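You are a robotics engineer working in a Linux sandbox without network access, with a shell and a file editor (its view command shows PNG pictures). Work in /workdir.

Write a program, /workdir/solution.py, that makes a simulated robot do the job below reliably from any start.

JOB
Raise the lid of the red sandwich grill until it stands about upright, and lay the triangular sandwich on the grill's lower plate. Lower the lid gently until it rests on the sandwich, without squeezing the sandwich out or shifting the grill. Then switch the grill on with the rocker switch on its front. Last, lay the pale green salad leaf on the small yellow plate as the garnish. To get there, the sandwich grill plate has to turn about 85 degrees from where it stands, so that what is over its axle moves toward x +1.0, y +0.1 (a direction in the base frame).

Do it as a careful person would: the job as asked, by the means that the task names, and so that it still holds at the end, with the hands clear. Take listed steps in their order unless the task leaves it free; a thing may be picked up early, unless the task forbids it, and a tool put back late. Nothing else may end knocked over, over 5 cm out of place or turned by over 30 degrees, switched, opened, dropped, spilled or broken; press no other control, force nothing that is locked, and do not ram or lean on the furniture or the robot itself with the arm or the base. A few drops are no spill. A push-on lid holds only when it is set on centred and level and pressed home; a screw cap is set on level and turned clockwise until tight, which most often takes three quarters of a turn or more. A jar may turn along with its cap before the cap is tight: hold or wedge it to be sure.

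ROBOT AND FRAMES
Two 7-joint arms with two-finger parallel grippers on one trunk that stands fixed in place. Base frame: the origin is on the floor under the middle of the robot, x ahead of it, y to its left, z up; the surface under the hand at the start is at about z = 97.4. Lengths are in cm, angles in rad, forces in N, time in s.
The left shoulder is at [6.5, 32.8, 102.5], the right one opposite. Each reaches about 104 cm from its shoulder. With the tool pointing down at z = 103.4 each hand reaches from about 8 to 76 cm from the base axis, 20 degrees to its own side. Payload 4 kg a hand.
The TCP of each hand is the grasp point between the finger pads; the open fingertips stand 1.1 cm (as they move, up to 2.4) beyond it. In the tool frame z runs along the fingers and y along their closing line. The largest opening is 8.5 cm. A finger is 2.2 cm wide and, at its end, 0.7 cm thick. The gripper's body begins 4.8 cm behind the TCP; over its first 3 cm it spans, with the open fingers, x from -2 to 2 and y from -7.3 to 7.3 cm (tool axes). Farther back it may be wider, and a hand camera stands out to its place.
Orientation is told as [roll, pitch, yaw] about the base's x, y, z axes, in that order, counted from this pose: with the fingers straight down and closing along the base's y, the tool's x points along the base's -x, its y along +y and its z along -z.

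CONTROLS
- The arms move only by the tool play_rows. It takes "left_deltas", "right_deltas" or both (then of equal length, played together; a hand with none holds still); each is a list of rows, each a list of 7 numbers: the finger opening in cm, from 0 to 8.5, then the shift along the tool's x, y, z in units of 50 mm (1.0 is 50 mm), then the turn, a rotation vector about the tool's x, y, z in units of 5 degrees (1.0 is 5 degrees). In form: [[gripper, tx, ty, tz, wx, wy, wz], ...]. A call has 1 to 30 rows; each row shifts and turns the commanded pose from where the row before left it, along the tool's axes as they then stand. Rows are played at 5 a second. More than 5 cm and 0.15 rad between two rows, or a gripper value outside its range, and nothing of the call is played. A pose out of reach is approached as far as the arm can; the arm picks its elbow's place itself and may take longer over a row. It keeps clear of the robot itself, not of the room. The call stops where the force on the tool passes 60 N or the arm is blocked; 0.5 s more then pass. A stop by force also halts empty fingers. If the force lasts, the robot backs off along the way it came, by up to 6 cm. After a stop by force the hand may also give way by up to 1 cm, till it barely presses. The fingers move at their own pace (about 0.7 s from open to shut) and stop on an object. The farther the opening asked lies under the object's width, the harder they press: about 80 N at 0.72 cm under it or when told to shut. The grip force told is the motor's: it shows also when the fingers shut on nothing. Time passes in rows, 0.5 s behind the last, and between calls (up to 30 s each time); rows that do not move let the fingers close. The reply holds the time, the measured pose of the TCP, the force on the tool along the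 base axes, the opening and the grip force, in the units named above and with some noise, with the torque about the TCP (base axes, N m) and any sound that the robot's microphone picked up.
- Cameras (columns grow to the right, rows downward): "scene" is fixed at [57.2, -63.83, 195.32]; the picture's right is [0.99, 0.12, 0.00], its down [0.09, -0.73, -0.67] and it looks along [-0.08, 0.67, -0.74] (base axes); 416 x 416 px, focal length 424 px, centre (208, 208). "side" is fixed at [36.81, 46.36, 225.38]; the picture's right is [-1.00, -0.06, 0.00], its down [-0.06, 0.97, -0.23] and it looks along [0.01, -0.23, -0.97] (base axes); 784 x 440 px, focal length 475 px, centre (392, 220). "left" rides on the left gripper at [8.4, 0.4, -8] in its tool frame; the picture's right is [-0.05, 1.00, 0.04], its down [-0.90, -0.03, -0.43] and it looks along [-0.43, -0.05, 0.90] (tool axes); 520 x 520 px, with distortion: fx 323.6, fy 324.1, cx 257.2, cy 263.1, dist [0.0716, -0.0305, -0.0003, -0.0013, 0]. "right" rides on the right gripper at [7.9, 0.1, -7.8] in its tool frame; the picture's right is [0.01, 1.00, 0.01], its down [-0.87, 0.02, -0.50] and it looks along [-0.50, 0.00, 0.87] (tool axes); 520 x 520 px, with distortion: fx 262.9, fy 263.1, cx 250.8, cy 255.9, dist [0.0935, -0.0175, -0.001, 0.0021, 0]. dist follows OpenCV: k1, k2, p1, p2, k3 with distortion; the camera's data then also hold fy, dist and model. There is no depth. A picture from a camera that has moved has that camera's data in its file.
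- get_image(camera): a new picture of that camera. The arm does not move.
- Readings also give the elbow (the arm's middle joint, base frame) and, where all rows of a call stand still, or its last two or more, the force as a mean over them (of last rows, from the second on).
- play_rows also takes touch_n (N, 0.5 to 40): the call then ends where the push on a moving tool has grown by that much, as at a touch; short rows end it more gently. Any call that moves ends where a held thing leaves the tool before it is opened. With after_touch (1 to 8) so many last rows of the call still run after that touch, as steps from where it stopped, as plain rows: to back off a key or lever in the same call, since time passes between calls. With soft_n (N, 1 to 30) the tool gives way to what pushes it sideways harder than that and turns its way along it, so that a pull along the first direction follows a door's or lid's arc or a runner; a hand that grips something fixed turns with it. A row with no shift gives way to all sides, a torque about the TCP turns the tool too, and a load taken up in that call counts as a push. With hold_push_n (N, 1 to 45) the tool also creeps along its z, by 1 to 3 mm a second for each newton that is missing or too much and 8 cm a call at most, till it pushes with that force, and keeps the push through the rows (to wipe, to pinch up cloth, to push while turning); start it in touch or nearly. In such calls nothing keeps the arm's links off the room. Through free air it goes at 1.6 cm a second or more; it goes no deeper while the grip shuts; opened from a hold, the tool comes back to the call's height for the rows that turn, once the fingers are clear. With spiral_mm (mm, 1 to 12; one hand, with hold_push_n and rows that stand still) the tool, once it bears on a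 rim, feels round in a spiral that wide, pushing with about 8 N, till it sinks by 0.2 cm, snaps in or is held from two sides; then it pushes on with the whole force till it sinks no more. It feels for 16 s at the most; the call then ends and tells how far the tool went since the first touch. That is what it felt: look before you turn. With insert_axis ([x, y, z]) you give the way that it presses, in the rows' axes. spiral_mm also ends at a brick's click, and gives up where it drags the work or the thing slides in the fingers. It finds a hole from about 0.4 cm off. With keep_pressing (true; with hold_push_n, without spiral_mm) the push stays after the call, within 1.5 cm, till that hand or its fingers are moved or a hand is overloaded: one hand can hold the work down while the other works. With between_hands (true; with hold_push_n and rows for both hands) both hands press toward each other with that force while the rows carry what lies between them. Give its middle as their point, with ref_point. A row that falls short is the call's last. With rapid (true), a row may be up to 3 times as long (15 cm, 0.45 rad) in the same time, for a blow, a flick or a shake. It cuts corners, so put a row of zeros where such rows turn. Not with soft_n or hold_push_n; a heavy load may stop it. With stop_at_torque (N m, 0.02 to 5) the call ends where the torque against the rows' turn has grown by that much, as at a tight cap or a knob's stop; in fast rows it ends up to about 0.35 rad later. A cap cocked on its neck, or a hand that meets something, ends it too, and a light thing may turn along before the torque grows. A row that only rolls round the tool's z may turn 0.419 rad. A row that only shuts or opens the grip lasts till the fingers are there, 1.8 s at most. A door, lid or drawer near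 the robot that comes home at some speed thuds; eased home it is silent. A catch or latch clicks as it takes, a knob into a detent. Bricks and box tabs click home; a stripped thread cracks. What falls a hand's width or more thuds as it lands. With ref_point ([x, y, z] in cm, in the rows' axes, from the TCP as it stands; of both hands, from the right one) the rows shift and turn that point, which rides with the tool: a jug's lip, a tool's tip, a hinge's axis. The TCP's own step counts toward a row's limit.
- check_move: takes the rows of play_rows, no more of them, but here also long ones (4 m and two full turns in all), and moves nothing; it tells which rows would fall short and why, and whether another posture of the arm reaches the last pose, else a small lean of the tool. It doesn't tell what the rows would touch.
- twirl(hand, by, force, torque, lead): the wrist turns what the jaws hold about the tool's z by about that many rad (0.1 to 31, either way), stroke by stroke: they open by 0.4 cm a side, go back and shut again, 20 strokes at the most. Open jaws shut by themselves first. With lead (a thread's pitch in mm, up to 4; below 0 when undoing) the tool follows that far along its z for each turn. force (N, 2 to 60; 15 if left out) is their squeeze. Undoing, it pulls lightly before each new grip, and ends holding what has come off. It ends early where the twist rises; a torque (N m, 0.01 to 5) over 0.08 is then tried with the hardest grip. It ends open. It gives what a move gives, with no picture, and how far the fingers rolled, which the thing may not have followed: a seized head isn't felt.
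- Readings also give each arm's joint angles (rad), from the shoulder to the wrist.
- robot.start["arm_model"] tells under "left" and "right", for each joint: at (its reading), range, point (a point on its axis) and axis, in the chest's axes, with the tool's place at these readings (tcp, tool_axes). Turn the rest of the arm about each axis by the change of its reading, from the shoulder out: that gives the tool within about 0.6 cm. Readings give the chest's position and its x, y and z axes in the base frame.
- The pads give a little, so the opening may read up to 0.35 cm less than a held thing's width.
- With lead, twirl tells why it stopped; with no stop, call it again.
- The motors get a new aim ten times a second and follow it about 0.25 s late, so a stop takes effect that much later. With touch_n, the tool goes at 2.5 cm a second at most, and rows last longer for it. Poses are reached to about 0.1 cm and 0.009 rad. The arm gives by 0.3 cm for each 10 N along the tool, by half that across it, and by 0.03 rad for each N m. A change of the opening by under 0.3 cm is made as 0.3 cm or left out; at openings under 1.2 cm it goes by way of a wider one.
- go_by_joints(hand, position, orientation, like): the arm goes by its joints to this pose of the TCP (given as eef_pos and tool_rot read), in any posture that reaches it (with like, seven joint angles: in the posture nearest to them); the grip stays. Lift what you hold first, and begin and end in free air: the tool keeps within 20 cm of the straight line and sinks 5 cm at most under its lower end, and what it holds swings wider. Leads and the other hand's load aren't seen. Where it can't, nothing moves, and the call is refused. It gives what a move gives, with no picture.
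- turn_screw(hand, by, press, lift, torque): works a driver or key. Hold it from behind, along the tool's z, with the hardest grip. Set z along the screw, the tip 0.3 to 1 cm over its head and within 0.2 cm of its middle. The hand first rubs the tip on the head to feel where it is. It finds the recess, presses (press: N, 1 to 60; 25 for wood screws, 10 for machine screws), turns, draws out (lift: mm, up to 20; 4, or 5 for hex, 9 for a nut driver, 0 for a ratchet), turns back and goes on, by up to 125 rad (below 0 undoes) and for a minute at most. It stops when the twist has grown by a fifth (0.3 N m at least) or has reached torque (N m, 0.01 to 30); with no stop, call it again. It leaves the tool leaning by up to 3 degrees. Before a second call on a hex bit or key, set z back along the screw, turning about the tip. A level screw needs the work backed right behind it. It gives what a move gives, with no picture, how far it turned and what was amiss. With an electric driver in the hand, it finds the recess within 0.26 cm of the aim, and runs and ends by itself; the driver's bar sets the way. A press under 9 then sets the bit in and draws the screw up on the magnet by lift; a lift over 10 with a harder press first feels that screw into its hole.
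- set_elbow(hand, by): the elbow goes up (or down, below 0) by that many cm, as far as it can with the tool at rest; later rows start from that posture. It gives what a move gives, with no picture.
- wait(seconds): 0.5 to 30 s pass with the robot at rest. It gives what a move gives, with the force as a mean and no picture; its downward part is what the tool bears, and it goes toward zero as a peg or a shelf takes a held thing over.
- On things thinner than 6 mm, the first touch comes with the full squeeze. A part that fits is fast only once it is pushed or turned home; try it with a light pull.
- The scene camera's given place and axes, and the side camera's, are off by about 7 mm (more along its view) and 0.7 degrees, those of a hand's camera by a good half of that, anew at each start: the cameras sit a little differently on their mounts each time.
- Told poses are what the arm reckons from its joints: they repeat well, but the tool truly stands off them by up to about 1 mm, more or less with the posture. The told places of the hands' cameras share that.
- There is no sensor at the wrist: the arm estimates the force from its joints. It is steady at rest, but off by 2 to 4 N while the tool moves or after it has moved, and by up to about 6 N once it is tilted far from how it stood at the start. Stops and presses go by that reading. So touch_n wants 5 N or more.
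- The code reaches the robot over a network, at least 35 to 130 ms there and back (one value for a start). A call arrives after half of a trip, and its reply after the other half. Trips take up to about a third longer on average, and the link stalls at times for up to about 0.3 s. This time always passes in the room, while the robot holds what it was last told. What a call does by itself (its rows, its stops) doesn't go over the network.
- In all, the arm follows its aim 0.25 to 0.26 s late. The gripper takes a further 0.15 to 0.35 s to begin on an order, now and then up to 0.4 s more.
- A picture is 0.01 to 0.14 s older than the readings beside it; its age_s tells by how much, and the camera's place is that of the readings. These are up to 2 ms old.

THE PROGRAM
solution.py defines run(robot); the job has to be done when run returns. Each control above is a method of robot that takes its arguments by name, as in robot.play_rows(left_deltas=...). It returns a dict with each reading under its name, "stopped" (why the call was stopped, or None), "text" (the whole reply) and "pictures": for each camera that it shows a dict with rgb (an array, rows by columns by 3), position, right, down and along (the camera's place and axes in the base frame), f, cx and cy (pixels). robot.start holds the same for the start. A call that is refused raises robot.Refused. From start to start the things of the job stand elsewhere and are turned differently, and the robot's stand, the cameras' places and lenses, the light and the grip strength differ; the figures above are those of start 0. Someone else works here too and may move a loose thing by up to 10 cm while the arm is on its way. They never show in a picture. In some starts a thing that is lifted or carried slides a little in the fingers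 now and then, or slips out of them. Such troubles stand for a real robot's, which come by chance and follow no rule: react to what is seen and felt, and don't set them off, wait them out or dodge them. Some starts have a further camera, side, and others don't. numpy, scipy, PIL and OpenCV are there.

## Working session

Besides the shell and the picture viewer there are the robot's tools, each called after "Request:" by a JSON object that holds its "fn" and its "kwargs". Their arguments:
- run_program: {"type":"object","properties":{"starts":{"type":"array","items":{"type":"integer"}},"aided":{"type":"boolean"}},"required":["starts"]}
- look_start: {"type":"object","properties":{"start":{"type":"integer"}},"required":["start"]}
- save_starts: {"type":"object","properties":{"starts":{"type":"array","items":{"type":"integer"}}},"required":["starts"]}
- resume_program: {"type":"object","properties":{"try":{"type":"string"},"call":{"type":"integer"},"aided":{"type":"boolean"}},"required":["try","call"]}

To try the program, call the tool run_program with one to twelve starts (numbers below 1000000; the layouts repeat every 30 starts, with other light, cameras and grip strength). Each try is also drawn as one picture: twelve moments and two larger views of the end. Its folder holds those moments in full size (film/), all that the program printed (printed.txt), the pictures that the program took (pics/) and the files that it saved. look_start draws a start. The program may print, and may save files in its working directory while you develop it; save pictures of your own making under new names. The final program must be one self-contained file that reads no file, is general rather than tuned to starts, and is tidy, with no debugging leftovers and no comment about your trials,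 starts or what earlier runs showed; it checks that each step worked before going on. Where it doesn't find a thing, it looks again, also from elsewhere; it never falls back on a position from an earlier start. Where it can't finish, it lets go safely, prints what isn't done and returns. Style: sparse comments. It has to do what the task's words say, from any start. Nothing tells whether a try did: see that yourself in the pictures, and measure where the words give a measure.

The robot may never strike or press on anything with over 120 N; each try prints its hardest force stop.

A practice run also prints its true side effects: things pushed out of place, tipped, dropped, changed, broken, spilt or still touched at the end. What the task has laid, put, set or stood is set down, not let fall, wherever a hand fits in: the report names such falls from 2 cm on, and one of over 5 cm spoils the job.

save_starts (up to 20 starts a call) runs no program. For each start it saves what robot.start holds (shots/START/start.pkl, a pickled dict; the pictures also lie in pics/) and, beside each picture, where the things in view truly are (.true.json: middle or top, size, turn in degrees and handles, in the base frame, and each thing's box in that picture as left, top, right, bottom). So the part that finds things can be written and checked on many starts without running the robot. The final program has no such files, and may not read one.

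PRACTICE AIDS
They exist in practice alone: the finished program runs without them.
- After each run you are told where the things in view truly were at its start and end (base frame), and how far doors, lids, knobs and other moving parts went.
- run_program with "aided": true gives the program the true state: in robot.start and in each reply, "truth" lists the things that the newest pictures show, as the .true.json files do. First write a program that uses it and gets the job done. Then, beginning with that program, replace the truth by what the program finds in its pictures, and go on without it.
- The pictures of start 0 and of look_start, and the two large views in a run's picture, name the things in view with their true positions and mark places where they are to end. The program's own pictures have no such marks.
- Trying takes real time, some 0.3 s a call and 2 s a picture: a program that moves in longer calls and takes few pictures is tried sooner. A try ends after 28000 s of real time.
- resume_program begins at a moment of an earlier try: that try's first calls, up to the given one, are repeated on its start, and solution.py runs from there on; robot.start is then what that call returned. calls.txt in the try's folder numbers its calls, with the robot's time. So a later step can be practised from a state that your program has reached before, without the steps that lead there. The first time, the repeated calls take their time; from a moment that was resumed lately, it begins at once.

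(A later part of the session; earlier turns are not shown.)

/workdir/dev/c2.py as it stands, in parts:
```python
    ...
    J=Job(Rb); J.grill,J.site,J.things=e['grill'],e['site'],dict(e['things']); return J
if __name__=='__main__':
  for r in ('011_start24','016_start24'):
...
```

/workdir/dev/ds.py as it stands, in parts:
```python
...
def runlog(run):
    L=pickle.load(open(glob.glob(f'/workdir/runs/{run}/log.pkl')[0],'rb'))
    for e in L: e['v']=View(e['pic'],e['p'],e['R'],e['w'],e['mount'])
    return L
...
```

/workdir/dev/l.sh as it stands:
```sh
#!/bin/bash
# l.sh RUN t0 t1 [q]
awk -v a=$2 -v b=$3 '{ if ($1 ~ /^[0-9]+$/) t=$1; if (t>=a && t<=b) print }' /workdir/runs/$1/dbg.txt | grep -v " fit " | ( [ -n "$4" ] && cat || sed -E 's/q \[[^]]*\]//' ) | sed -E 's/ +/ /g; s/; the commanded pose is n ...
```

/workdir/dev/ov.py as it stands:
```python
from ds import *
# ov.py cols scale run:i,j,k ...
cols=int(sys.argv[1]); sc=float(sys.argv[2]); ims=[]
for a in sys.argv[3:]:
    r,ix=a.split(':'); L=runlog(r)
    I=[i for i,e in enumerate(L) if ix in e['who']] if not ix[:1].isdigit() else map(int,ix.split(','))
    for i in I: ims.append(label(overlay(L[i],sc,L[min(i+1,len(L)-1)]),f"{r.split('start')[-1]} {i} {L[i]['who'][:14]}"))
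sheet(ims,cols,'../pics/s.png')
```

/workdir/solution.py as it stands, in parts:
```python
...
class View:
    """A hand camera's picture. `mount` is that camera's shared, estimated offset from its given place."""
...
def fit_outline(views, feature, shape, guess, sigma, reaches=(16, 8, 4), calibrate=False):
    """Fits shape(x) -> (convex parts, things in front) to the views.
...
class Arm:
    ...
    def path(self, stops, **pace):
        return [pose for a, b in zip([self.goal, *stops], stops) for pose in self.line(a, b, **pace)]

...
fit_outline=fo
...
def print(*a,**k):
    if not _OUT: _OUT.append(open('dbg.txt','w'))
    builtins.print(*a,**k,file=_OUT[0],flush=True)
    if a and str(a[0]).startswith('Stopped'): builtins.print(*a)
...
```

```bash
cd /workdir; dev/l.sh 040_start103 200 246 | cut -c1-200; echo; dev/l.sh 040_start106 190 210| cut -c1-200
```

```text
 202 r travel<pick [ 38.98 -3.03 100.1 ] e [ 0.03 0.07 -0.04] w6.64/0.0 F [0.6 0.2 0.3] 
 VIEW 19 pick
* detect leaf [ 40.1 -3.6 94.27 266.08 1.01]
 203 r pick [ 38.38 -3.48 100.27] e [ 0. -0. 0.13] w6.64/0.2 F [0.4 2. 0.3] 
 204 r pick [40.05 -3.59 97.24] e [-0.05 0.01 0.1 ] w6.64/0.2 F [-0.3 1. 1.1] 
 206 r grip<pinch_leaf<pick<garni [40.01 -3.51 97.32] e [-0.09 0.09 0.18] w5.36/1.3 F [-1.1 1.6 0.1] @lf[40.5,-3.3,95.1](-81.0,1)
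 207 r pinch_leaf<pick [39.99 -3.29 96.6 ] e [-0.11 0.31 0.21] w5.4/3.3 F [-2.5 3.3 2.8] @lf[40.8,-3.5,95.0](-73.0,0)
 208 r pinch_leaf<pick [39.91 -3.23 96.9 ] e [-0.19 0.37 0.13] w5.4/3.3 F [-1.5 6. 3.2] 
 209 r grip<pinch_leaf<pick<garni [39.69 -2.95 97.99] e [-0.41 0.65 1.22] w4.49/2.9 F [0.2 2.3 4.1] @lf[40.6,-2.8,95.3](-68.0,0)
 211 r grip<pinch_leaf<pick<garni [39.52 -2.9 98.45] e [-0.17 0.05 0.46] w3.96/1.4 F [0.3 0.8 2.9] @lf[40.3,-2.4,95.5](-63.0,0)
 212 r grip<pinch_leaf<pick<garni SHORT [39.6 -3.06 98.4 ] e [0. 0. 0.] w3.68/0.1 F [0.7 1.1 0.7] LEFT @lf[42.1,-5.8,95.0](-83.0,0)
 213 r grip<pinch_leaf<pick<garni [39.59 -3.05 98.43] e [-0.01 0.01 0.03] w3.68/0.0 F [0.7 1. 0.8] 
 214 r lift<pick [ 37.83 -2.94 101.43] e [-0.03 -0.01 0. ] w3.68/0.1 F [ 1. 0.4 -0.1] 
 VIEW 20 pick
 215 r holds<pick [ 37.82 -2.9 101.4 ] e [-0.04 0.03 -0.03] w3.68/0.1 F [ 1.3 0.5 -0.2] 
 216 r holds<pick [ 37.83 -2.9 101.4 ] e [-0.03 0.03 -0.03] w3.68/0.0 F [ 1.2 0.5 -0.2] 
 216 r holds<pick [ 37.82 -2.9 101.4 ] e [-0.04 0.03 -0.03] w3.68/0.1 F [ 1.2 0.5 -0.3] 
 217 r holds<pick [ 37.82 -2.9 101.4 ] e [-0.04 0.03 -0.03] w3.68/0.0 F [ 1.2 0.5 -0.2] 
 218 r holds<pick [ 37.82 -2.9 101.4 ] e [-0.04 0.03 -0.03] w3.68/0.0 F [ 1.2 0.5 -0.1] 
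* holds False
 220 r set_down<pick [39.53 -3.06 98.34] e [-0.06 -0.01 -0.09] w3.68/0.0 F [0.3 1.7 1.4] 
 221 r grip<open_hand<set_down<pi [39.57 -3.05 98.41] e [-0.02 0. -0.02] w5.56/0.0 F [0.9 0.8 1.3] 
 222 r open_hand<set_down<pick<ga [ 38.27 -2.98 100.53] e [-0.04 -0. -0.03] w5.56/0.1 F [1.2 0.7 1.1] 
 222 r grip [ 38.29 -2.98 100.49] e [-0.02 -0. -0.07] w5.56/0.0 F [1.2 0.7 0.9] 
 225 r travel<look<find [ 37.22 -26.41 116.39] e [-0.01 -0. -0.01] w5.56/0.2 F [ 0. 0.4 -0.4] 
 VIEW 21 look<find
* detect plate [ 44.4 -25.59 94.27 -0.46 0.99]
 227 r travel<look<find [ 33.69 -5.73 116.18] e [ 0.14 0.02 -0.2 ] w5.56/0.1 F [ 1.9 1.7 -0.4] 
 VIEW 22 look<find
* detect leaf [ 42.73 -6.02 94.27 276.88 1. ]
 229 r grip<pick [ 33.69 -5.72 116.27] e [ 0.14 0.03 -0.11] w6.68/0.1 F [ 0.9 2.1 -0.3] 
* plan_grip leaf (array([42.73, -6.02, 97.14]), 'tilt30 head7 tw187', np.float64(2.0))
 232 r travel<pick [ 41.04 -6.33 100.15] e [ 0.03 -0.11 0.01] w6.68/0.0 F [-0.7 0.6 -0.1] 
 VIEW 23 pick
* detect leaf [ 42.14 -6.36 94.27 276.88 1.01]
 233 r pick [ 40.44 -6.53 100.13] e [ 0.02 0.04 -0.01] w6.68/0.1 F [ 1.2 0.7 -0.4] 
 234 r pick [42.05 -6.35 97.11] e [-0.09 0.01 -0.03] w6.68/0.0 F [0.4 1.6 0.1] 
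 235 r grip<pinch_leaf<pick<garni [42.08 -6.22 97.16] e [-0.06 0.14 0.02] w5.4/0.7 F [-0.2 2.1 1.4] @lf[42.3,-6.0,95.0](-73.0,0)
 236 r pinch_leaf<pick [41.87 -6. 96.6 ] e [-0.27 0.36 0.21] w5.43/5.3 F [-4.6 6.8 2.6] @lf[42.6,-6.1,95.1](-62.0,1)
 238 r pinch_leaf<pick SHORT [41.72 -5.75 97.09] e [0. 0. 0.] w5.4/1.6 F [-1.6 3.4 0.9] LEFT @lf[42.4,-5.7,95.1](-58.0,0)
 239 r grip<pinch_leaf<pick<garni [41.45 -5.58 98.01] e [-0.27 0.17 0.92] w4.45/2.4 F [-2.3 1.6 4.2] @lf[42.0,-5.2,95.4](-55.0,0)
 241 r grip<pinch_leaf<pick<garni [41.39 -5.63 98.25] e [-0.06 -0.05 0.24] w3.96/2.2 F [0.1 1.1 1.5] @lf[42.0,-5.0,95.5](-56.0,0)
 242 r grip<pinch_leaf<pick<garni [41.36 -5.58 98.3 ] e [-0.03 0.05 0.05] w3.72/3.0 F [0.5 0.4 2.7] @lf[42.1,-4.8,95.5](-58.0,0)
 243 r lift<pick SHORT [ 40.2 -5.74 100.07] e [0. 0. 0.] w3.68/0.0 F [0.7 2.1 0.4] LEFT @lf[41.9,-5.2,95.0](-60.0,0)
 244 r lift<pick [ 39.58 -5.79 101.31] e [-0.06 -0. 0.01] w3.68/0.1 F [ 0.3 2.2 -0.6] @lf[41.7,-5.0,95.0](-56.0,0)
 VIEW 24 pick
* holds True

 190 r travel<look<find [ 25.79 -2.22 119.29] e [0.02 0.04 0. ] w4.99/0.1 F [ 2.1 0.2 -0.7] 
 VIEW 18 look<find
* detect leaf [ 31. 1.05 96.95 387.97 0.99]
 192 r grip<pick [ 25.78 -2.24 119.3 ] e [0.01 0.02 0.01] w6.69/0.2 F [2. 0.2 0.3] 
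* plan_grip leaf (array([31. , 1.05, 99.73]), 'tilt10 head118 tw298', np.float64(4.0))
 195 r travel<pick [ 31.19 0.63 102.75] e [-0.06 0.05 0.02] w6.69/0.1 F [0.2 0.7 0.8] 
 VIEW 19 pick
* detect leaf [ 31.05 0.84 96.95 387.85 0.99]
 196 r pick [ 31.33 0.32 102.73] e [ 0.03 -0.05 0. ] w6.69/0.0 F [ 1.5 -0.2 0.1] 
 197 r pick [31.05 0.84 99.64] e [ 0. 0. -0.09] w6.69/0.2 F [0.9 0.9 1.3] 
 198 r grip<pinch_leaf<pick<garni [31.05 0.84 99.66] e [ 0. 0. -0.07] w5.28/0.4 F [0.8 1. 1.4] 
 200 r pinch_leaf<pick [31.08 0.82 99.15] e [ 0.03 -0.02 0.17] w5.31/0.6 F [ 1.6 -0.5 3.3] 
 200 r pinch_leaf<pick [31.05 0.8 99.25] e [ 0. -0.04 -0.07] w5.28/0.0 F [ 1.3 1.2 -0.4] 
 202 r grip<pinch_leaf<pick<garni [31.07 0.72 99.59] e [ 0.02 -0.12 0.27] w4.32/1.4 F [0.6 0. 1.1] @lf[31.1,0.9,97.8](28.0,0)
 204 r grip<pinch_leaf<pick<garni [31.13 0.61 99.97] e [ 0.06 -0.11 0.38] w3.97/3.7 F [ 0.6 -0.3 4.4] @lf[31.1,1.1,97.9](28.0,0)
 205 r grip<pinch_leaf<pick<garni SHORT [ 31.16 0.63 100.3 ] e [0. 0. 0.] w3.6/2.5 F [1.6 0.4 4.3] LEFT @lf[31.1,1.3,98.0](28.0,0)
 206 r grip<pinch_leaf<pick<garni [ 31.17 0.66 100.44] e [0.01 0.03 0.14] w3.6/2.1 F [ 2.4 -0.2 2.4] @lf[31.0,1.5,98.0](28.0,0)
 207 r lift<pinch_leaf<pick<garni [ 31.95 0.59 100.55] e [-0. -0.11 -0.09] w3.55/0.9 F [1.5 0.5 0.4] @lf[31.7,1.5,98.0](28.0,3)
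 209 r lift<pick [ 32.23 0.14 103.62] e [ 0.03 -0.09 -0.02] w3.55/0.5 F [0.5 0.1 0.2] @lf[32.0,1.0,101.0](28.0,3)
 VIEW 20 pick
* holds True
```

```bash
cd /workdir; dev/l.sh 040_start107 192 216 q| cut -c1-240; cd dev; python3 ov.py 2 1 040_start107:19,20
```

```text
 192 r travel<look<find [ 39.19 6.38 108.86] e [ 0.16 -0.09 -0.11] w4.99/0.0 F [2.2 0.3 2. ] q [ 0.7 0.1 -0.2 1.7 0.1 0.8 -0. ]
 VIEW 18 look<find
* detect leaf [ 43.81 9.1 87.28 390.34 0.89]
 195 r grip<pick [ 39.16 6.51 108.76] e [ 0.13 0.04 -0.21] w6.19/0.0 F [1.1 0. 2.3] q [ 0.7 0.1 -0.2 1.7 0.1 0.8 -0. ]
* plan_grip leaf (array([43.81, 9.1 , 90.09]), 'tilt10 head-60 tw300', np.float64(2.4))
 199 r travel<pick [43.73 9.32 92.94] e [ 0.19 -0.24 -0.15] w6.19/0.0 F [ 2.5 -1.1 -3.5] q [ 0.8 0.8 -0.3 1.2 0.4 1.3 1. ] @lid14.6 @sw[62.3,13.4,94.9](None,None) @gr[64.7,15.0,90.5](-86.0,0)
 200 r travel<pick [43.37 9.76 93.24] e [-0.17 0.2 0.15] w6.19/0.0 F [ 0.4 -4.7 -0.1] q [ 0.8 0.8 -0.3 1.1 0.4 1.4 1. ]
 VIEW 19 pick
* detect leaf [44.37 8.84 87.28 30. 0.94]
 201 r pick [44.1 9.32 93.11] e [-0. 0.02 0.02] w6.19/0.1 F [ 1.6 -1.2 -1.8] q [ 0.8 0.8 -0.3 1.1 0.4 1.4 1. ]
 202 r pick [44.33 8.84 90.15] e [-0.04 -0. 0.06] w6.19/0.1 F [ 1.3 -1.7 0.3] q [ 0.8 0.8 -0.3 1.2 0.4 1.3 1. ] @lid11.8 @sw[62.3,13.4,94.7](None,None)
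 204 r grip<pinch_leaf<pick<garni [44.34 8.84 90.14] e [-0.03 -0. 0.05] w4.99/0.0 F [ 1.3 -1.5 0.4] q [ 0.8 0.8 -0.3 1.2 0.4 1.3 1. ]
 205 r pinch_leaf<pick [44.4 8.88 89.57] e [0.03 0.04 0.23] w4.99/0.6 F [ 2.5 -0.2 4.9] q [ 0.8 0.8 -0.3 1.2 0.4 1.3 1. ]
 206 r pinch_leaf<pick [44.42 8.89 89.76] e [0.05 0.05 0.02] w4.99/0.1 F [ 2.7 -1.2 1.9] q [ 0.8 0.8 -0.3 1.2 0.4 1.3 1. ]
 207 r grip<pinch_leaf<pick<garni [44.42 8.89 89.76] e [0.05 0.05 0.02] w4.11/0.0 F [ 2.7 -1.5 1.8] q [ 0.8 0.8 -0.3 1.2 0.4 1.3 1. ]
 209 r grip<pinch_leaf<pick<garni [44.42 8.89 89.78] e [0. 0. 0.02] w3.85/1.0 F [ 2. -2. 2.8] q [ 0.8 0.8 -0.3 1.2 0.4 1.3 1. ]
 210 r grip<pinch_leaf<pick<garni [44.4 8.9 89.81] e [-0.02 0.01 0.03] w3.35/1.2 F [ 2. -1.8 1. ] q [ 0.8 0.8 -0.3 1.2 0.4 1.3 1. ] @lf[44.2,9.3,88.2](31.0,2)
 212 r lift<pick [44.07 9.27 92.78] e [-0.07 -0.09 -0.03] w3.35/1.3 F [-0.6 -1.4 -0.6] q [ 0.8 0.8 -0.3 1.1 0.4 1.4 1. ] @lid12.6 @lf[43.8,9.8,91.1](30.0,4)
 VIEW 20 pick
* holds True
 215 r travel<carry<serve [ 42.18 -15.12 93.55] e [ 0.13 -0.03 -0.12] w3.35/1.4 F [ 2.3 -2.6 2.4] q [ 0.3 0.4 -0.3 1.8 0.3 1. 1.2] @lid12.0 @lf[42.0,-14.7,91.9](30.0,5)
 VIEW 21 carry<serve
* holds True
* detect plate [ 42.59 -15.55 87.28 0.3 0.94]
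```

```bash
cd /workdir/dev; python3 ov.py 3 0.8 040_start107:18,19 040_start103:18,19,22,23; grep -n "fit survey\|fit find_grill" ../runs/040_start10[37]/dbg.txt | cut -c1-220; ls ../runs/040_start107/film; dev=1; grep -n "@lf" ../runs/040_start103/dbg.txt ../runs/040_start106/dbg.txt | sed -E 's/\[[^@]*@/ @/' | awk 'NR<=3 || /106/' | head -8 | cut -c1-200
```

```text
../runs/040_start103/dbg.txt:13:   fit find_grill<_ [69.89  5.59 94.41 -2.68  0.97  0.  ] k0.969 m0.83 v0.47 [-0.41  0.07 -0.   -0.09 -0.31  0.16]
../runs/040_start103/dbg.txt:18:   fit find_grill<_ [69.8   5.63 94.43 -2.43  0.97  0.  ] k0.971 m0.98 v0.44 [-0.62  0.08 -0.07 -0.2  -0.28 -0.1 ]
../runs/040_start103/dbg.txt:124:   fit survey<chang [69.86  5.58 94.44 -2.53  0.97 12.54] k0.971 m0.38 v0.31 [0. 0. 0. 0. 0. 0.]
../runs/040_start107/dbg.txt:13:   fit find_grill<_ [64.42 14.72 87.2   5.13  0.9   0.  ] k0.896 m0.98 v0.38 [-0.08  0.28 -0.   -0.3  -0.03 -0.01]
../runs/040_start107/dbg.txt:18:   fit find_grill<_ [64.41 14.73 87.19  5.18  0.9   0.  ] k0.900 m0.99 v0.33 [-0.21  0.23 -0.23 -0.38  0.11 -0.07]
../runs/040_start107/dbg.txt:120:   fit survey<chang [64.32 14.67 87.16  5.19  0.9  17.05] k0.900 m0.69 v0.31 [0.26 0.07 0.29 0.   0.1  0.3 ]
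00_0s.png
01_19s.png
02_39s.png
03_52s.png
04_70s.png
05_86s.png
06_114s.png
07_133s.png
08_156s.png
09_175s.png
10_210s.png
11_231s.png
../runs/040_start103/dbg.txt:184: 206 r grip<pinch_leaf<pick<garni   @lf[40.5,-3.3,95.1](-81.0,1)
../runs/040_start103/dbg.txt:185: 207 r pinch_leaf<pick<garnish<_r   @lf[40.8,-3.5,95.0](-73.0,0)
../runs/040_start103/dbg.txt:187: 209 r grip<pinch_leaf<pick<garni   @lf[40.6,-2.8,95.3](-68.0,0)
../runs/040_start106/dbg.txt:2: JOINTS 10 r ease<get_ready<_run_code<_   @lf[33.1,1.6,97.6](2.0,0)
../runs/040_start106/dbg.txt:4: 11 l get_ready<_run_code<_run_m   @lf[32.8,1.5,97.6](5.0,0)
../runs/040_start106/dbg.txt:5: JOINTS 18 l ease<get_ready<_run_code<_   @lf[31.2,0.9,97.6](28.0,0)
../runs/040_start106/dbg.txt:181: 202 r grip<pinch_leaf<pick<garni   @lf[31.1,0.9,97.8](28.0,0)
../runs/040_start106/dbg.txt:182: 204 r grip<pinch_leaf<pick<garni   @lf[31.1,1.1,97.9](28.0,0)
```

View /workdir/pics/s.png

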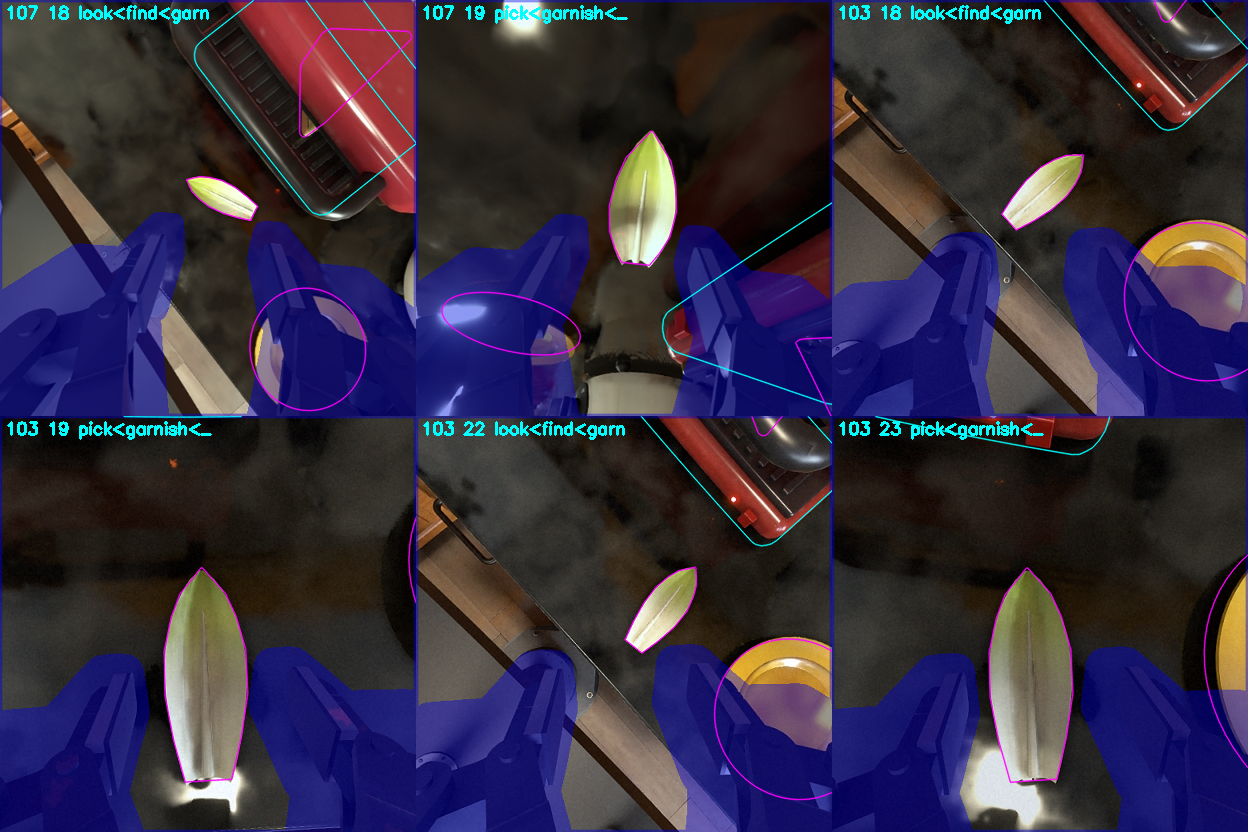

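```bash
cd /workdir; grep -h -m1 "fit survey" runs/03[0-7]_*/dbg.txt runs/040_*/dbg.txt | sed -E 's/ +/ /g; s/.* ([0-9.]+) ?\] k/\1 k/' | awk '{printf "%s %s | ", $1,$3}'; echo; cat src/b_view.py | sed -n 1,175p
```

```text
12.48 m0.85 | 11.91 m0.93 | 13.4 m0.51 | 11.89 m0.93 | 13.16 m0.78 | 11.64 m0.90 | 12.73 m0.87 | 12.79 m0.86 | 13.05 m0.92 | 11.99 m0.89 | 13.13 m0.77 | 12.95 m0.90 | 12.69 m0.88 | 12.43 m0.83 | 12.07 m0.94 | 12.18 m0.94 | 12.95 m0.95 | 12.04 m0.76 | 12.14 m0.83 | 12.97 m0.80 | 12.43 m0.64 | 12.87 m0.83 | 12.5 m0.84 | 12.31 m0.73 | 12.28 m0.76 | 13.02 m0.73 | 12.43 m0.64 | 12.43 m0.84 | 11.68 m0.90 | 12.39 m0.91 | 11.57 m0.64 | 12.54 m0.38 | 12.79 m0.89 | 12.48 m0.61 | 12.81 m0.85 | 17.05 m0.69 | 12.67 m0.95 | 13.01 m0.89 | 13.21 m0.39 | 11.85 m0.64 | 
# ---------------------------------------------------------------- pictures

MOUNT_SIGMA = np.array([0.25, 0.25, 0.5, 0.004, 0.004, 0.004])


def tip_reach(opening):
    """How far the fingertips stand beyond the TCP."""
    return float(np.interp(opening, [0, 2, 4, 5.5, 7, 8.5], [2.4, 2.36, 2.18, 1.93, 1.58, 1.1]))


def gripper_parts(opening):
    half, tip = opening / 2, tip_reach(opening)
    parts = [np.vstack([box([-2, -3, -8], [2, 3, -6.3]), box([-3.8, -3, -9], [3.8, 3, -7.5])])]
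    for side in ([1, 1, 1], [1, -1, 1]):
        pad = box([-1.1, half, tip - 3.8], [1.1, half + 0.9, tip])
        joint = box([-1.9, half + 0.4, tip - 5.4], [1.9, half + 2.9, tip - 3.7])
        root = box([-2, 1, -9], [2, 7.3, -6.5])
        parts += [np.vstack([pad, box([-0.8, half, tip - 4], [0.8, half + 2, tip - 3])]) * side,
                  np.vstack([joint, root]) * side]
    return parts


class View:
    """A hand camera's picture. `mount` is that camera's shared, estimated offset from its given place."""

    def __init__(self, picture, p, R, opening, mount):
        self.rgb = np.asarray(picture['rgb'], np.float32)
        self.focal = np.array([picture['f'], picture.get('fy', picture['f'])], float)
        self.centre = np.array([picture['cx'], picture['cy']], float) - 0.5
        self.dist = np.array(picture.get('dist', np.zeros(5)), float)
        self.place = np.array(picture['position'], float)
        self.axes = np.array([picture['right'], picture['down'], picture['along']], float).T
        self.mount = mount
        self.gripper = [p + part @ R.T for part in gripper_parts(opening)]

    def free(self):
        mask = ~self.cover(self.gripper, 12 if self.mount.any() else 24)
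        mask[:3] = mask[-3:] = mask[:, :3] = mask[:, -3:] = False
        return mask

    def frame(self, mount=None):
        mount = self.mount if mount is None else mount
        return self.place + self.axes @ mount[:3], self.axes @ Rot.from_rotvec(mount[3:]).as_matrix()

    def flat(self, points, mount=None):
        eye, axes = self.frame(mount)
        q = (np.atleast_2d(points) - eye) @ axes
        return q[:, :2] / np.maximum(q[:, 2:], 0.5)

    def pixels(self, points, mount=None):
        x, y = self.flat(points, mount).T
        k1, k2, p1, p2, k3 = self.dist
        r = x * x + y * y
        fade = np.minimum(1, 2.2 / np.maximum(r, 1e-9))
        gain = np.polyval([k3, k2, k1, 1], r * fade)
        u = x * gain + fade * (2 * p1 * x * y + p2 * (r + 2 * x * x))
        v = y * gain + fade * (2 * p2 * x * y + p1 * (r + 2 * y * y))
        return np.c_[u, v] * self.focal + self.centre

    def rays(self, uv):
        flat = cv2.undistortPoints(((np.atleast_2d(uv) - self.centre) / self.focal)[:, None], np.eye(3), self.dist)
        d = np.c_[flat[:, 0], np.ones(len(flat))] @ self.frame()[1].T
        return d / np.linalg.norm(d, axis=1, keepdims=True)

    def cover(self, parts, grow=0):
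        """The pixels that these convex point sets cover."""
        mask = np.zeros(self.rgb.shape[:2], np.uint8)
        for part in parts:
            i, j, w = self.outline(part, 25)
            uv = self.pixels(part[i] + (part[j] - part[i]) * w)
            cv2.fillPoly(mask, [np.round(uv).astype(np.int32)], 1)
        if grow:
            mask = cv2.dilate(mask, disc(grow))
        return mask > 0

    def outline(self, part, spacing):
        """Samples along a convex point set's silhouette, each as two indices and a weight."""
        flat = self.flat(part) * self.focal
        i = cv2.convexHull(flat.astype(np.float32), returnPoints=False)[:, 0]
        j = np.roll(i, -1)
        counts = np.clip(np.ceil(np.linalg.norm(flat[j] - flat[i], axis=1) / spacing), 1, 60).astype(int)
        w = np.concatenate([np.arange(n) / n for n in counts])
        return np.repeat(i, counts), np.repeat(j, counts), w[:, None]

    def redness(self):
        r, g, b = np.moveaxis(self.rgb, 2, 0)
        return np.maximum(r - 1.25 * np.maximum(g, b), 0)

    def brightness(self):
        return 110 * np.log1p(self.rgb[..., :2].max(2) / 50)

    def paleness(self):
        return np.maximum(self.rgb @ np.float32([-0.72, 1, 0.5]), 0)

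    def yellowness(self):
        return np.maximum(self.rgb[..., :2].min(2) - self.rgb[..., 2], 0)


def disc(radius):
    return cv2.getStructuringElement(cv2.MORPH_ELLIPSE, (2 * radius + 1,) * 2)


def sample(image, uv):
    uv = np.asarray(uv, np.float32)
    grid = uv if uv.ndim == 3 else uv[:, None]
    values = cv2.remap(np.asarray(image, np.float32), grid[..., 0], grid[..., 1], cv2.INTER_LINEAR)
    return values if uv.ndim == 3 else values[:, 0]


def silhouette_edges(view, image, part, hidden, reach):
    """Where the image falls off, going outward across the part's expected silhouette."""
    i, j, w = view.outline(part, 1)
    uv = view.pixels(part[i] + (part[j] - part[i]) * w)
    run = np.cumsum(np.linalg.norm(uv - np.roll(uv, 1, 0), axis=1))
    tangent = np.roll(uv, -2, 0) - np.roll(uv, 2, 0)
    pick = np.unique((run // 5).astype(int), return_index=True)[1]
    i, j, w, uv, tangent = i[pick], j[pick], w[pick], uv[pick], tangent[pick]
    normal = tangent[:, ::-1] * [1, -1] / np.maximum(np.linalg.norm(tangent, axis=1, keepdims=True), 1e-9)
    normal *= np.sign(np.sum(normal * (uv - uv.mean(0))))
    steps = np.arange(-reach - 3, reach + 4)
    line = uv[:, None] + normal[:, None] * steps[:, None]
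    seen = sample(~hidden, line) > 0.99
    profile = cv2.GaussianBlur(sample(image, line), (5, 1), 0.9)
    inner, outer = profile[:, :-4], profile[:, 4:]
    fall = (profile[:, 1:-3] - profile[:, 3:-1]) * (seen[:, :-4] & seen[:, 4:])
    merit = fall * np.clip(1 - outer / np.maximum(inner, 1), 0, 1) * (1 - 0.4 * (steps[2:-2] / (reach + 1)) ** 2)
    at = merit[:, 1:-1].argmax(1) + 1
    n = np.arange(len(at))
    a, b, c = fall[n, at - 1], fall[n, at], fall[n, at + 1]
    shift = steps[at + 2] + np.clip(0.5 * (c - a) / np.maximum(2 * b - a - c, 1e-6), -1, 1)
    visible = seen[:, reach + 1] & seen[:, reach + 5]
    good = visible & (b > 9) & (outer[n, at] < 0.75 * inner[n, at])
    return (i[good], j[good], w[good], (uv + normal * shift[:, None])[good], normal[good]), visible


def fit_outline(views, feature, shape, guess, sigma, reaches=(16, 8, 4), calibrate=False):
    """Fits shape(x) -> (convex parts, things in front) to the views.

    Returns x, the share of the visible outline that matches, and the share that is visible.
    With `calibrate`, the views' shared camera mount is estimated along with it.
    """
    guess, sigma = np.array(guess, float), np.array(sigma, float)
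    images = [feature(v) for v in views]
    n = len(guess)
    z = np.r_[np.zeros(n), views[0].mount / MOUNT_SIGMA] if calibrate else np.zeros(n)

    def errors(z, edges):
        parts = shape(guess + sigma * z[:n])[0]
        mount = z[n:] * MOUNT_SIGMA if calibrate else None
        return np.concatenate([
            np.sum((view.pixels(parts[m][i] * (1 - w) + parts[m][j] * w, mount) - uv) * normal, axis=1)
            for view, m, (i, j, w, uv, normal) in edges])

    def cost(z, edges, width):
        e = errors(z, edges)
        return np.r_[0.5 * np.sign(e) * width * np.sqrt(np.log1p((e / width) ** 2)), z]

    for reach in reaches:
        parts, screens = shape(guess + sigma * z[:n])
        edges, visible = [], []
        for view, image in zip(views, images):
            screened = view.cover(screens, 2 + reach // 2) | ~view.free()
            for m, part in enumerate(parts):
                found, seen = silhouette_edges(view, image, part, screened | view.cover(parts[:m] + parts[m + 1:], 1), reach)
                edges.append((view, m, found))
                visible.extend(seen)
        if sum(len(e[2][0]) for e in edges) < 12:
            return guess, 0.0, 0.0
        z = least_squares(cost, z, args=(edges, reach / 4), max_nfev=12).x
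    match = np.sum(1 / (1 + (errors(z, edges) / 2.5) ** 4)) / max(sum(visible), 1)
    if calibrate and match > 0.5:
        views[0].mount[:] = z[n:] * MOUNT_SIGMA
    return guess + sigma * z[:n], float(match), float(np.mean(visible))
```

```bash
cd /workdir; grep -B14 -m1 "fit survey" runs/040_start103/dbg.txt | grep -E "VIEW|fit" | cut -c1-150; grep -B14 -m1 "fit survey" runs/040_start107/dbg.txt | grep -E "VIEW|fit"| cut -c1-150
```

```text
   fit refit_grill< [69.81  5.68 94.43 -2.29  0.97 12.59] k0.971 m0.98 v0.55 
   fit refit_grill< [69.81  5.68 94.43 -2.28  0.97 12.61] k0.971 m0.98 v0.55 
   fit refit_grill< [69.81  5.67 94.43 -2.33  0.97 13.19] k0.971 m0.89 v0.55 
  VIEW 12 look<look_at_grill<check_g
   fit refit_grill< [69.9   4.83 94.43 -2.57  0.97 12.6 ] k0.971 m0.94 v0.45 
   fit refit_grill< [69.9   4.83 94.43 -2.57  0.97 12.63] k0.971 m0.95 v0.45 
   fit refit_grill< [69.89  4.83 94.43 -2.54  0.97 12.68] k0.971 m0.95 v0.45 
  VIEW 13 look<look_at_grill<survey<
  VIEW 14 look<look_at_grill<survey<
   fit survey<chang [69.86  5.58 94.44 -2.53  0.97 12.54] k0.971 m0.38 v0.31 [0. 0. 0. 0. 0. 0.]
   fit refit_grill< [64.49 14.71 87.19  5.29  0.9  12.11] k0.900 m0.97 v0.52 
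   fit refit_grill< [64.49 14.71 87.19  5.29  0.9  12.12] k0.900 m0.97 v0.52 
   fit refit_grill< [64.49 14.71 87.19  5.26  0.9  12.35] k0.900 m0.96 v0.52 
  VIEW 12 look<look_at_grill<check_g
   fit refit_grill< [63.96 14.76 87.19  5.44  0.9  24.66] k0.900 m0.76 v0.54 
   fit refit_grill< [65.05 14.89 87.19  5.44  0.9  16.57] k0.900 m0.78 v0.41 
   fit refit_grill< [63.9  14.76 87.19  5.42  0.9  26.02] k0.900 m0.75 v0.54 
  VIEW 13 look<look_at_grill<survey<
  VIEW 14 look<look_at_grill<survey<
   fit survey<chang [64.32 14.67 87.16  5.19  0.9  17.05] k0.900 m0.69 v0.31 [0.26 0.07 0.29 0.   0.1  0.3 ]
```

```bash
cd /workdir/dev; cat ov.py; python3 ov.py 3 0.8 040_start103:12,13,14 040_start107:12,13,14 040_start110:12,13,14
```

```text
from ds import *
# ov.py cols scale run:i,j,k ...
cols=int(sys.argv[1]); sc=float(sys.argv[2]); ims=[]
for a in sys.argv[3:]:
    r,ix=a.split(':'); L=runlog(r)
    I=[i for i,e in enumerate(L) if ix in e['who']] if not ix[:1].isdigit() else map(int,ix.split(','))
    for i in I: ims.append(label(overlay(L[i],sc,L[min(i+1,len(L)-1)]),f"{r.split('start')[-1]} {i} {L[i]['who'][:14]}"))
sheet(ims,cols,'../pics/s.png')
```

View /workdir/pics/s.png

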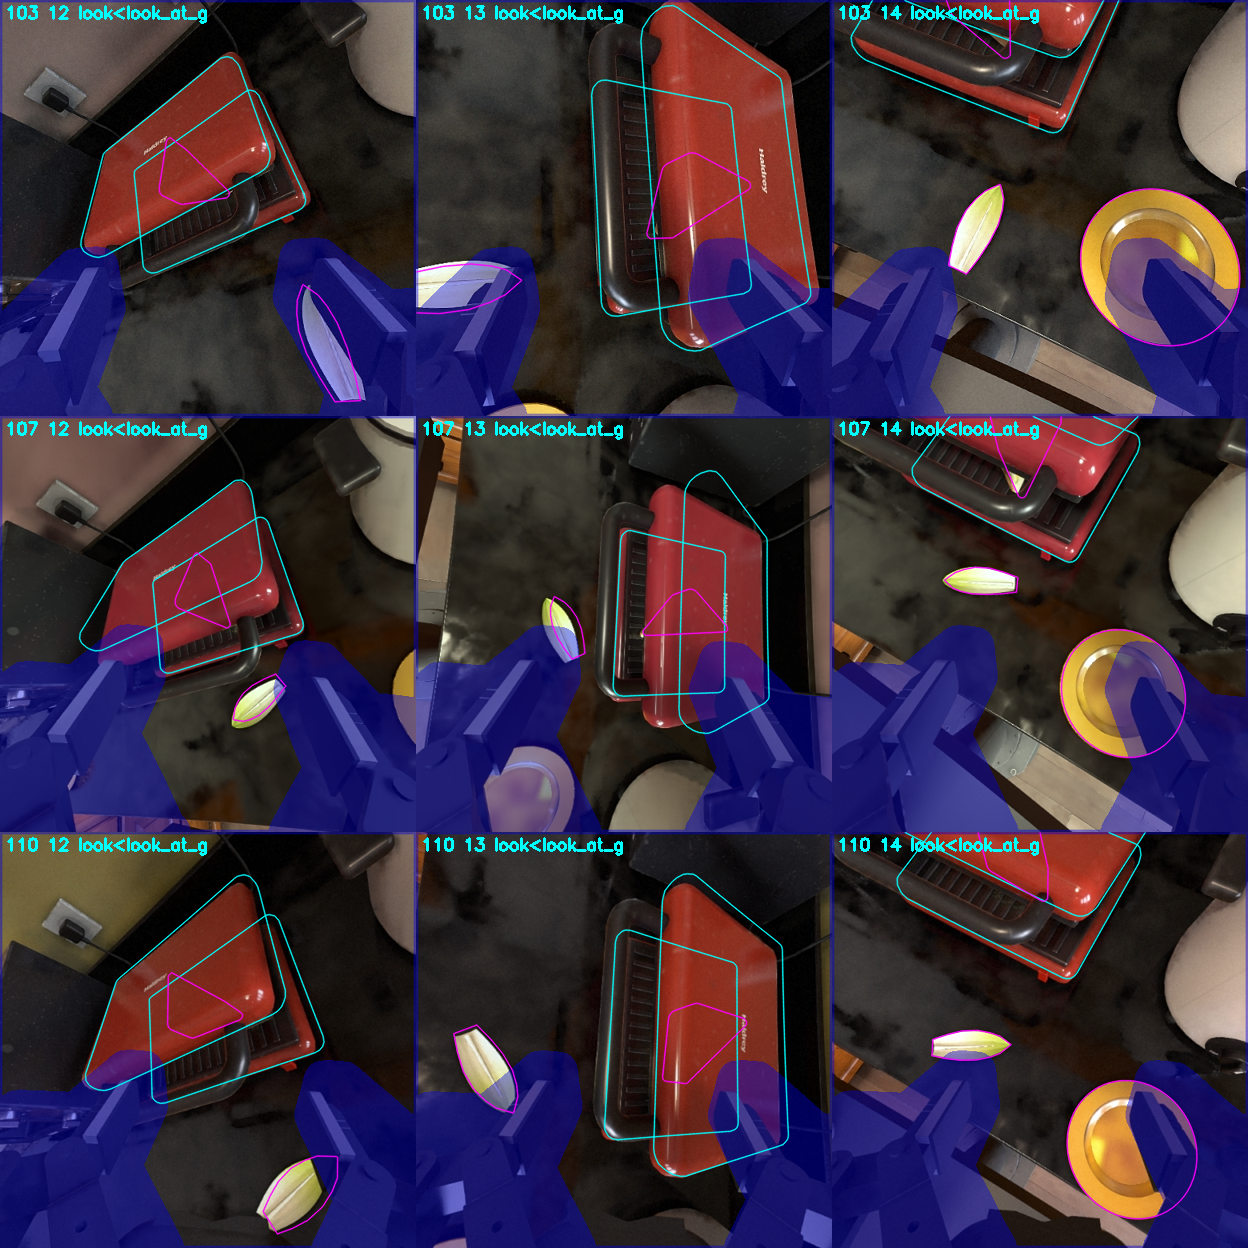

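```bash
cd /workdir/dev; cat ds.py | head -30; cat > k1.py <<'E'
from ds import *
import glob,sys,os
from multiprocessing import Pool
import solution as S
def data(r):
    L=runlog(r); I=[i for i,e in enumerate(L) if e['hand']=='right']
    if len(I)<3 or 'survey' not in L[I[1]]['who']: return None
    return L,I[:3]
def one(r):
    d=data(r)
    if not d: return ''
    L,I=d; g=L[I[0]]['grill'].copy(); out=r.replace('_start','/')+' '
    for sig,reaches in (([0.1,0.1,0.05,0.3,1e-4,0.5],(14,7,3)),([0.1,0.1,0.05,0.3,1e-4,0.5],(24,14,14,7,3))):
        m=np.zeros(6); V=[View(L[i]['pic'],L[i]['p'],L[i]['R'],L[i]['w'],m) for i in I]
        p,mt,v=fit_outline(V,View.redness,grill_shape,g,sig,reaches,True)
        out+=' m%.2f '%mt+str((m*[1,1,1,57,57,57]).round(1))
    return ' '.join(out.split())
if __name__=='__main__':
    R=[os.path.basename(d) for d in sorted(glob.glob('/workdir/runs/037_*')+glob.glob('/workdir/runs/040_*'))]
    with Pool(4) as P: print('\n'.join(x for x in P.map(one,R) if x))
E
nproc; python3 k1.py
```

```text
import sys,pickle,numpy as np,cv2,glob,time
src=''.join(open(f).read() for f in sorted(glob.glob('/workdir/src/[a-z]_*.py')))
exec(compile(src,'src','exec'))
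import common
from common import sheet,label
np.set_printoptions(precision=2,suppress=True,linewidth=200)
STARTS=[0,1,3,5,8,10,22,29]
def views(s):
    log=pickle.load(open(f'/workdir/runs/008_start{s}/log.pkl','rb'))[:13]
    ml,mr=np.zeros(6),np.zeros(6); V=[]
    for i,e in enumerate(log):
        v=View(e[1],e[3],e[4],8.5,ml if i<9 else mr); v.truth={t['name']:t for t in e[2]}; V.append(v)
    return V
def gtruth(s):
    o,R,k=common.gframe(s); return np.array([*o,bearing(R[:,0]),k])
def draw(v,parts,col=(0,255,255),im=None,sc=1):
    if im is None:
        im=v.rgb.astype(np.uint8).copy(); fr=v.free(); im[~fr]=im[~fr]*0.6+np.array([0,0,90])
        im=cv2.resize(im,None,fx=sc,fy=sc,interpolation=cv2.INTER_CUBIC)
    for part in parts:
        i,j,w=v.outline(part,5); uv=(v.pixels(part[i]+(part[j]-part[i])*w)+0.5)*sc-0.5
        cv2.polylines(im,[np.round(uv*16).astype(np.int32)],True,col,1,cv2.LINE_AA,4)
    return im
def runlog(run):
    L=pickle.load(open(glob.glob(f'/workdir/runs/{run}/log.pkl')[0],'rb'))
    for e in L: e['v']=View(e['pic'],e['p'],e['R'],e['w'],e['mount'])
    return L
def overlay(e,sc=1,nxt=None):
    v=e['v']; n=nxt or e; im=None
    if n['grill'] is not None: im=draw(v,grill_shape(n['grill'])[0],sc=sc)
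2
037/55 m0.84 [-0. -0.2 -0.4 0.1 0.1 -0.4] m0.84 [-0. -0.2 -0.4 0.1 0.1 -0.4]
037/74 m0.75 [-0.1 0.2 0.4 -0.2 0. 0. ] m0.75 [-0.1 0.2 0.4 -0.2 0. 0. ]
037/75 m0.74 [0.1 0.3 0.3 0. 0.2 0.1] m0.74 [0.1 0.3 0.3 0. 0.2 0.1]
037/76 m0.73 [ 0.1 -0. -0.6 0.1 -0. -0.1] m0.73 [ 0.1 -0. -0.6 0.1 -0. -0.1]
037/77 m0.65 [ 0.2 -0.1 -0.2 0.1 0.2 -0. ] m0.65 [ 0.2 -0.1 -0.2 0.1 0.2 -0. ]
037/84 m0.84 [ 0.1 -0.2 0.1 0.5 -0.1 0.1] m0.84 [ 0.1 -0.2 0.1 0.5 -0.1 0.1]
040/100 m0.90 [-0.1 0.4 -0.4 -0.2 0.1 -0.1] m0.90 [-0.1 0.4 -0.4 -0.2 0.1 -0.1]
040/101 m0.91 [ 0.1 -0.4 0.3 0.3 -0. 0. ] m0.91 [ 0.1 -0.4 0.3 0.3 -0. 0. ]
040/102 m0.64 [-0.2 0. 0.1 0. -0.3 -0.2] m0.64 [-0.2 0. 0.1 0. -0.3 -0.1]
040/103 m0.38 [0. 0. 0. 0. 0. 0.] m0.38 [0. 0. 0. 0. 0. 0.]
040/104 m0.89 [-0.2 -0.2 0.5 0. -0.1 0.1] m0.89 [-0.2 -0.2 0.5 0. -0.1 0.1]
040/105 m0.59 [ 0.4 -0.1 0.3 -0. 0.2 0.1] m0.59 [ 0.4 -0.1 0.3 -0. 0.2 0.1]
040/106 m0.85 [ 0.1 0.3 -0.2 -0.2 0.2 0.1] m0.85 [ 0.1 0.3 -0.2 -0.2 0.2 0.1]
040/107 m0.64 [ 0.3 -0.1 1. 0.1 0.1 0.3] m0.64 [ 0.3 -0.1 1. 0.1 0.1 0.3]
040/108 m0.95 [ 0.1 0.1 0.1 -0.1 0.1 0.1] m0.95 [ 0.1 0.1 0.1 -0.1 0.1 0.1]
040/109 m0.89 [-0. -0.3 0.4 0.1 0.1 0.2] m0.89 [-0. -0.3 0.4 0.1 0.1 0.2]
040/110 m0.39 [0. 0. 0. 0. 0. 0.] m0.39 [0. 0. 0. 0. 0. 0.]
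040/97 m0.63 [-0.1 0.1 0.7 0. -0.2 0. ] m0.63 [-0.1 0.1 0.7 0. -0.2 0. ]
```

```bash
cd /workdir/dev; cat > k2.py <<'E'
from ds import *
import ds,os
from k1 import data
from multiprocessing import Pool
def one(r):
    L,I=data(r); g=L[I[0]]['grill'].copy(); out=r.replace('_start','/')+' f%.0f '%L[I[0]]['pic']['f']
    def go(fs=1,sig=[0.1,0.1,0.05,0.3,1e-4,0.5],ms=1):
        m=np.zeros(6); V=[View(L[i]['pic'],L[i]['p'],L[i]['R'],L[i]['w'],m) for i in I]
        for v in V: v.focal=v.focal*fs
        ds.MOUNT_SIGMA=np.array([0.25, 0.25, 0.5, 0.004, 0.004, 0.004])*ms
        p,mt,v=fit_outline(V,View.redness,grill_shape,g,sig,(20,12,7,3),True)
        return mt,m*[1,1,1,57,57,57],p-g
    for fs in (0.97,0.985,1,1.015,1.03): out+=' %.2f'%go(fs)[0]
    a=go(ms=4); out+=' | wide %.2f %s'%(a[0],a[1].round(1))
    a=go(sig=[1,1,1,3,0.03,2]); out+=' | free %.2f %s %s'%(a[0],a[1].round(1),(a[2]*[1,1,1,1,100,1]).round(1))
    return ' '.join(out.split())
if __name__=='__main__':
    R=['040_start%d'%i for i in (102,103,105,107,110,97,108)]+['037_start77']
    with Pool(2) as P: print('\n'.join(x for x in P.map(one,R) if x))
E
python3 k2.py
```

```text
040/102 f334 0.47 0.52 0.64 0.92 0.78 | wide 0.64 [-0. 0.1 0.1 0.2 -0.5 -0.2] | free 0.57 [-0.2 0.1 0.1 -0. -0.2 -0.2] [-0.1 -0.2 0. 0.2 -0.5 -0.1]
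040/103 f328 0.32 0.36 0.38 0.50 0.76 | wide 0.38 [0. 0. 0. 0. 0. 0.] | free 0.48 [0. 0. 0. 0. 0. 0.] [ 0.6 0.2 -0.3 -0.1 1. -0.3]
040/105 f275 0.49 0.52 0.59 0.40 0.44 | wide 0.58 [ 0.4 -0.2 0.3 -0.1 0.2 0.2] | free 0.59 [ 0.4 -0.1 -0.1 0.1 0.3 0. ] [-0. 0. 0.2 -0.2 0.6 -0. ]
040/107 f270 0.33 0.55 0.65 0.79 0.88 | wide 0.64 [ 0.2 -0.2 1.4 0.1 0.4 0.3] | free 0.84 [ 0.3 -0. 0.8 0. 0.2 0.2] [-0.7 -0.4 1. 0.1 -1.2 0.4]
040/110 f293 0.75 0.52 0.39 0.29 0.20 | wide 0.39 [0. 0. 0. 0. 0. 0.] | free 0.39 [0. 0. 0. 0. 0. 0.] [-0.1 -0. 0. -0.4 -0.7 0.6]
040/97 f256 0.42 0.52 0.63 0.84 0.88 | wide 0.62 [-0. 0.1 0.8 0.2 -0.3 0. ] | free 0.66 [-0.1 0.1 0.5 -0. -0.2 0. ] [-0.3 -0.1 0.2 0.1 -0.3 0.2]
040/108 f294 0.69 0.89 0.95 0.93 0.75 | wide 0.94 [ 0.1 0. 0. -0.3 0.1 0.2] | free 0.93 [ 0.1 0.1 0.2 -0.2 0.1 0.1] [-0.1 -0.1 -0.2 -0. -0.1 0.1]
037/77 f323 0.83 0.87 0.65 0.51 0.39 | wide 0.64 [ 0.1 -0. -0.4 0.1 0.4 -0. ] | free 0.66 [ 0.1 -0. -0.5 0.1 0.1 -0.1] [ 0.1 0.4 -0.3 -0.1 1.5 -0.1]
```

```bash
cd /workdir/dev; cat > k3.py <<'E'
from ds import *
import ds,os
from k1 import data
from multiprocessing import Pool
def one(r):
    L,I=data(r); g=L[5]['site'].copy(); out=r.replace('_start','/')
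    for e in (L[0],L[I[0]]): out+=' '+str({k:(np.round(v,3).tolist() if k not in('model','name') else v) for k,v in e['pic'].items() if k in('f','fy','cx','cy','dist','model','age_s')})+str(e['pic']['rgb'].shape)
    def go(fs=1):
        m=np.zeros(6); V=[View(e['pic'],e['p'],e['R'],e['w'],m) for e in L[:5]]
        for v in V: v.focal=v.focal*fs
        return fit_outline(V,View.redness,grill_shape,g,[3, 3, 3, 8, 0.08, 0.01],(12,7,3),True)[1]
    for fs in (0.97,0.985,1,1.015,1.03): out+=' %.2f'%go(fs)
    return ' '.join(out.split())
if __name__=='__main__':
    R=['040_start%d'%i for i in (103,110,107,108)]
    with Pool(2) as P: print('\n'.join(x for x in P.map(one,R) if x))
E
python3 k3.py
```

```text
040/103 {'f': 300.2, 'cx': 258.8, 'cy': 252.5, 'fy': 300.3, 'dist': [0.064, -0.018, 0.0, 0.001, 0.0], 'model': 'radial', 'age_s': 0.086}(520, 520, 3) {'f': 328.5, 'cx': 251.0, 'cy': 256.4, 'fy': 328.4, 'dist': [0.045, 0.013, -0.001, -0.001, 0.0], 'model': 'radial', 'age_s': 0.101}(520, 520, 3) 0.72 0.75 0.66 0.61 0.60
040/110 {'f': 302.6, 'cx': 255.4, 'cy': 257.2, 'fy': 302.7, 'dist': [0.03, -0.014, 0.002, -0.001, 0.0], 'model': 'radial', 'age_s': 0.024}(520, 520, 3) {'f': 292.8, 'cx': 263.0, 'cy': 260.9, 'fy': 292.4, 'dist': [0.037, -0.001, -0.001, -0.002, 0.0], 'model': 'radial', 'age_s': 0.036}(520, 520, 3) 0.76 0.83 0.94 0.90 0.83
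040/107 {'f': 335.6, 'cx': 275.6, 'cy': 258.6, 'fy': 335.0, 'dist': [0.067, -0.038, 0.002, -0.002, 0.0], 'model': 'radial', 'age_s': 0.042}(520, 520, 3) {'f': 269.7, 'cx': 265.7, 'cy': 256.6, 'fy': 269.7, 'dist': [0.056, -0.011, -0.001, -0.0, 0.0], 'model': 'radial', 'age_s': 0.038}(520, 520, 3) 0.87 0.94 0.95 0.90 0.84
040/108 {'f': 253.9, 'cx': 267.9, 'cy': 260.1, 'fy': 253.3, 'dist': [0.075, -0.018, -0.0, 0.001, 0.0], 'model': 'radial', 'age_s': 0.025}(520, 520, 3) {'f': 294.1, 'cx': 262.5, 'cy': 266.6, 'fy': 293.8, 'dist': [0.076, -0.014, 0.0, 0.0, 0.0], 'model': 'radial', 'age_s': 0.024}(520, 520, 3) 0.98 0.98 0.97 0.93 0.92
```

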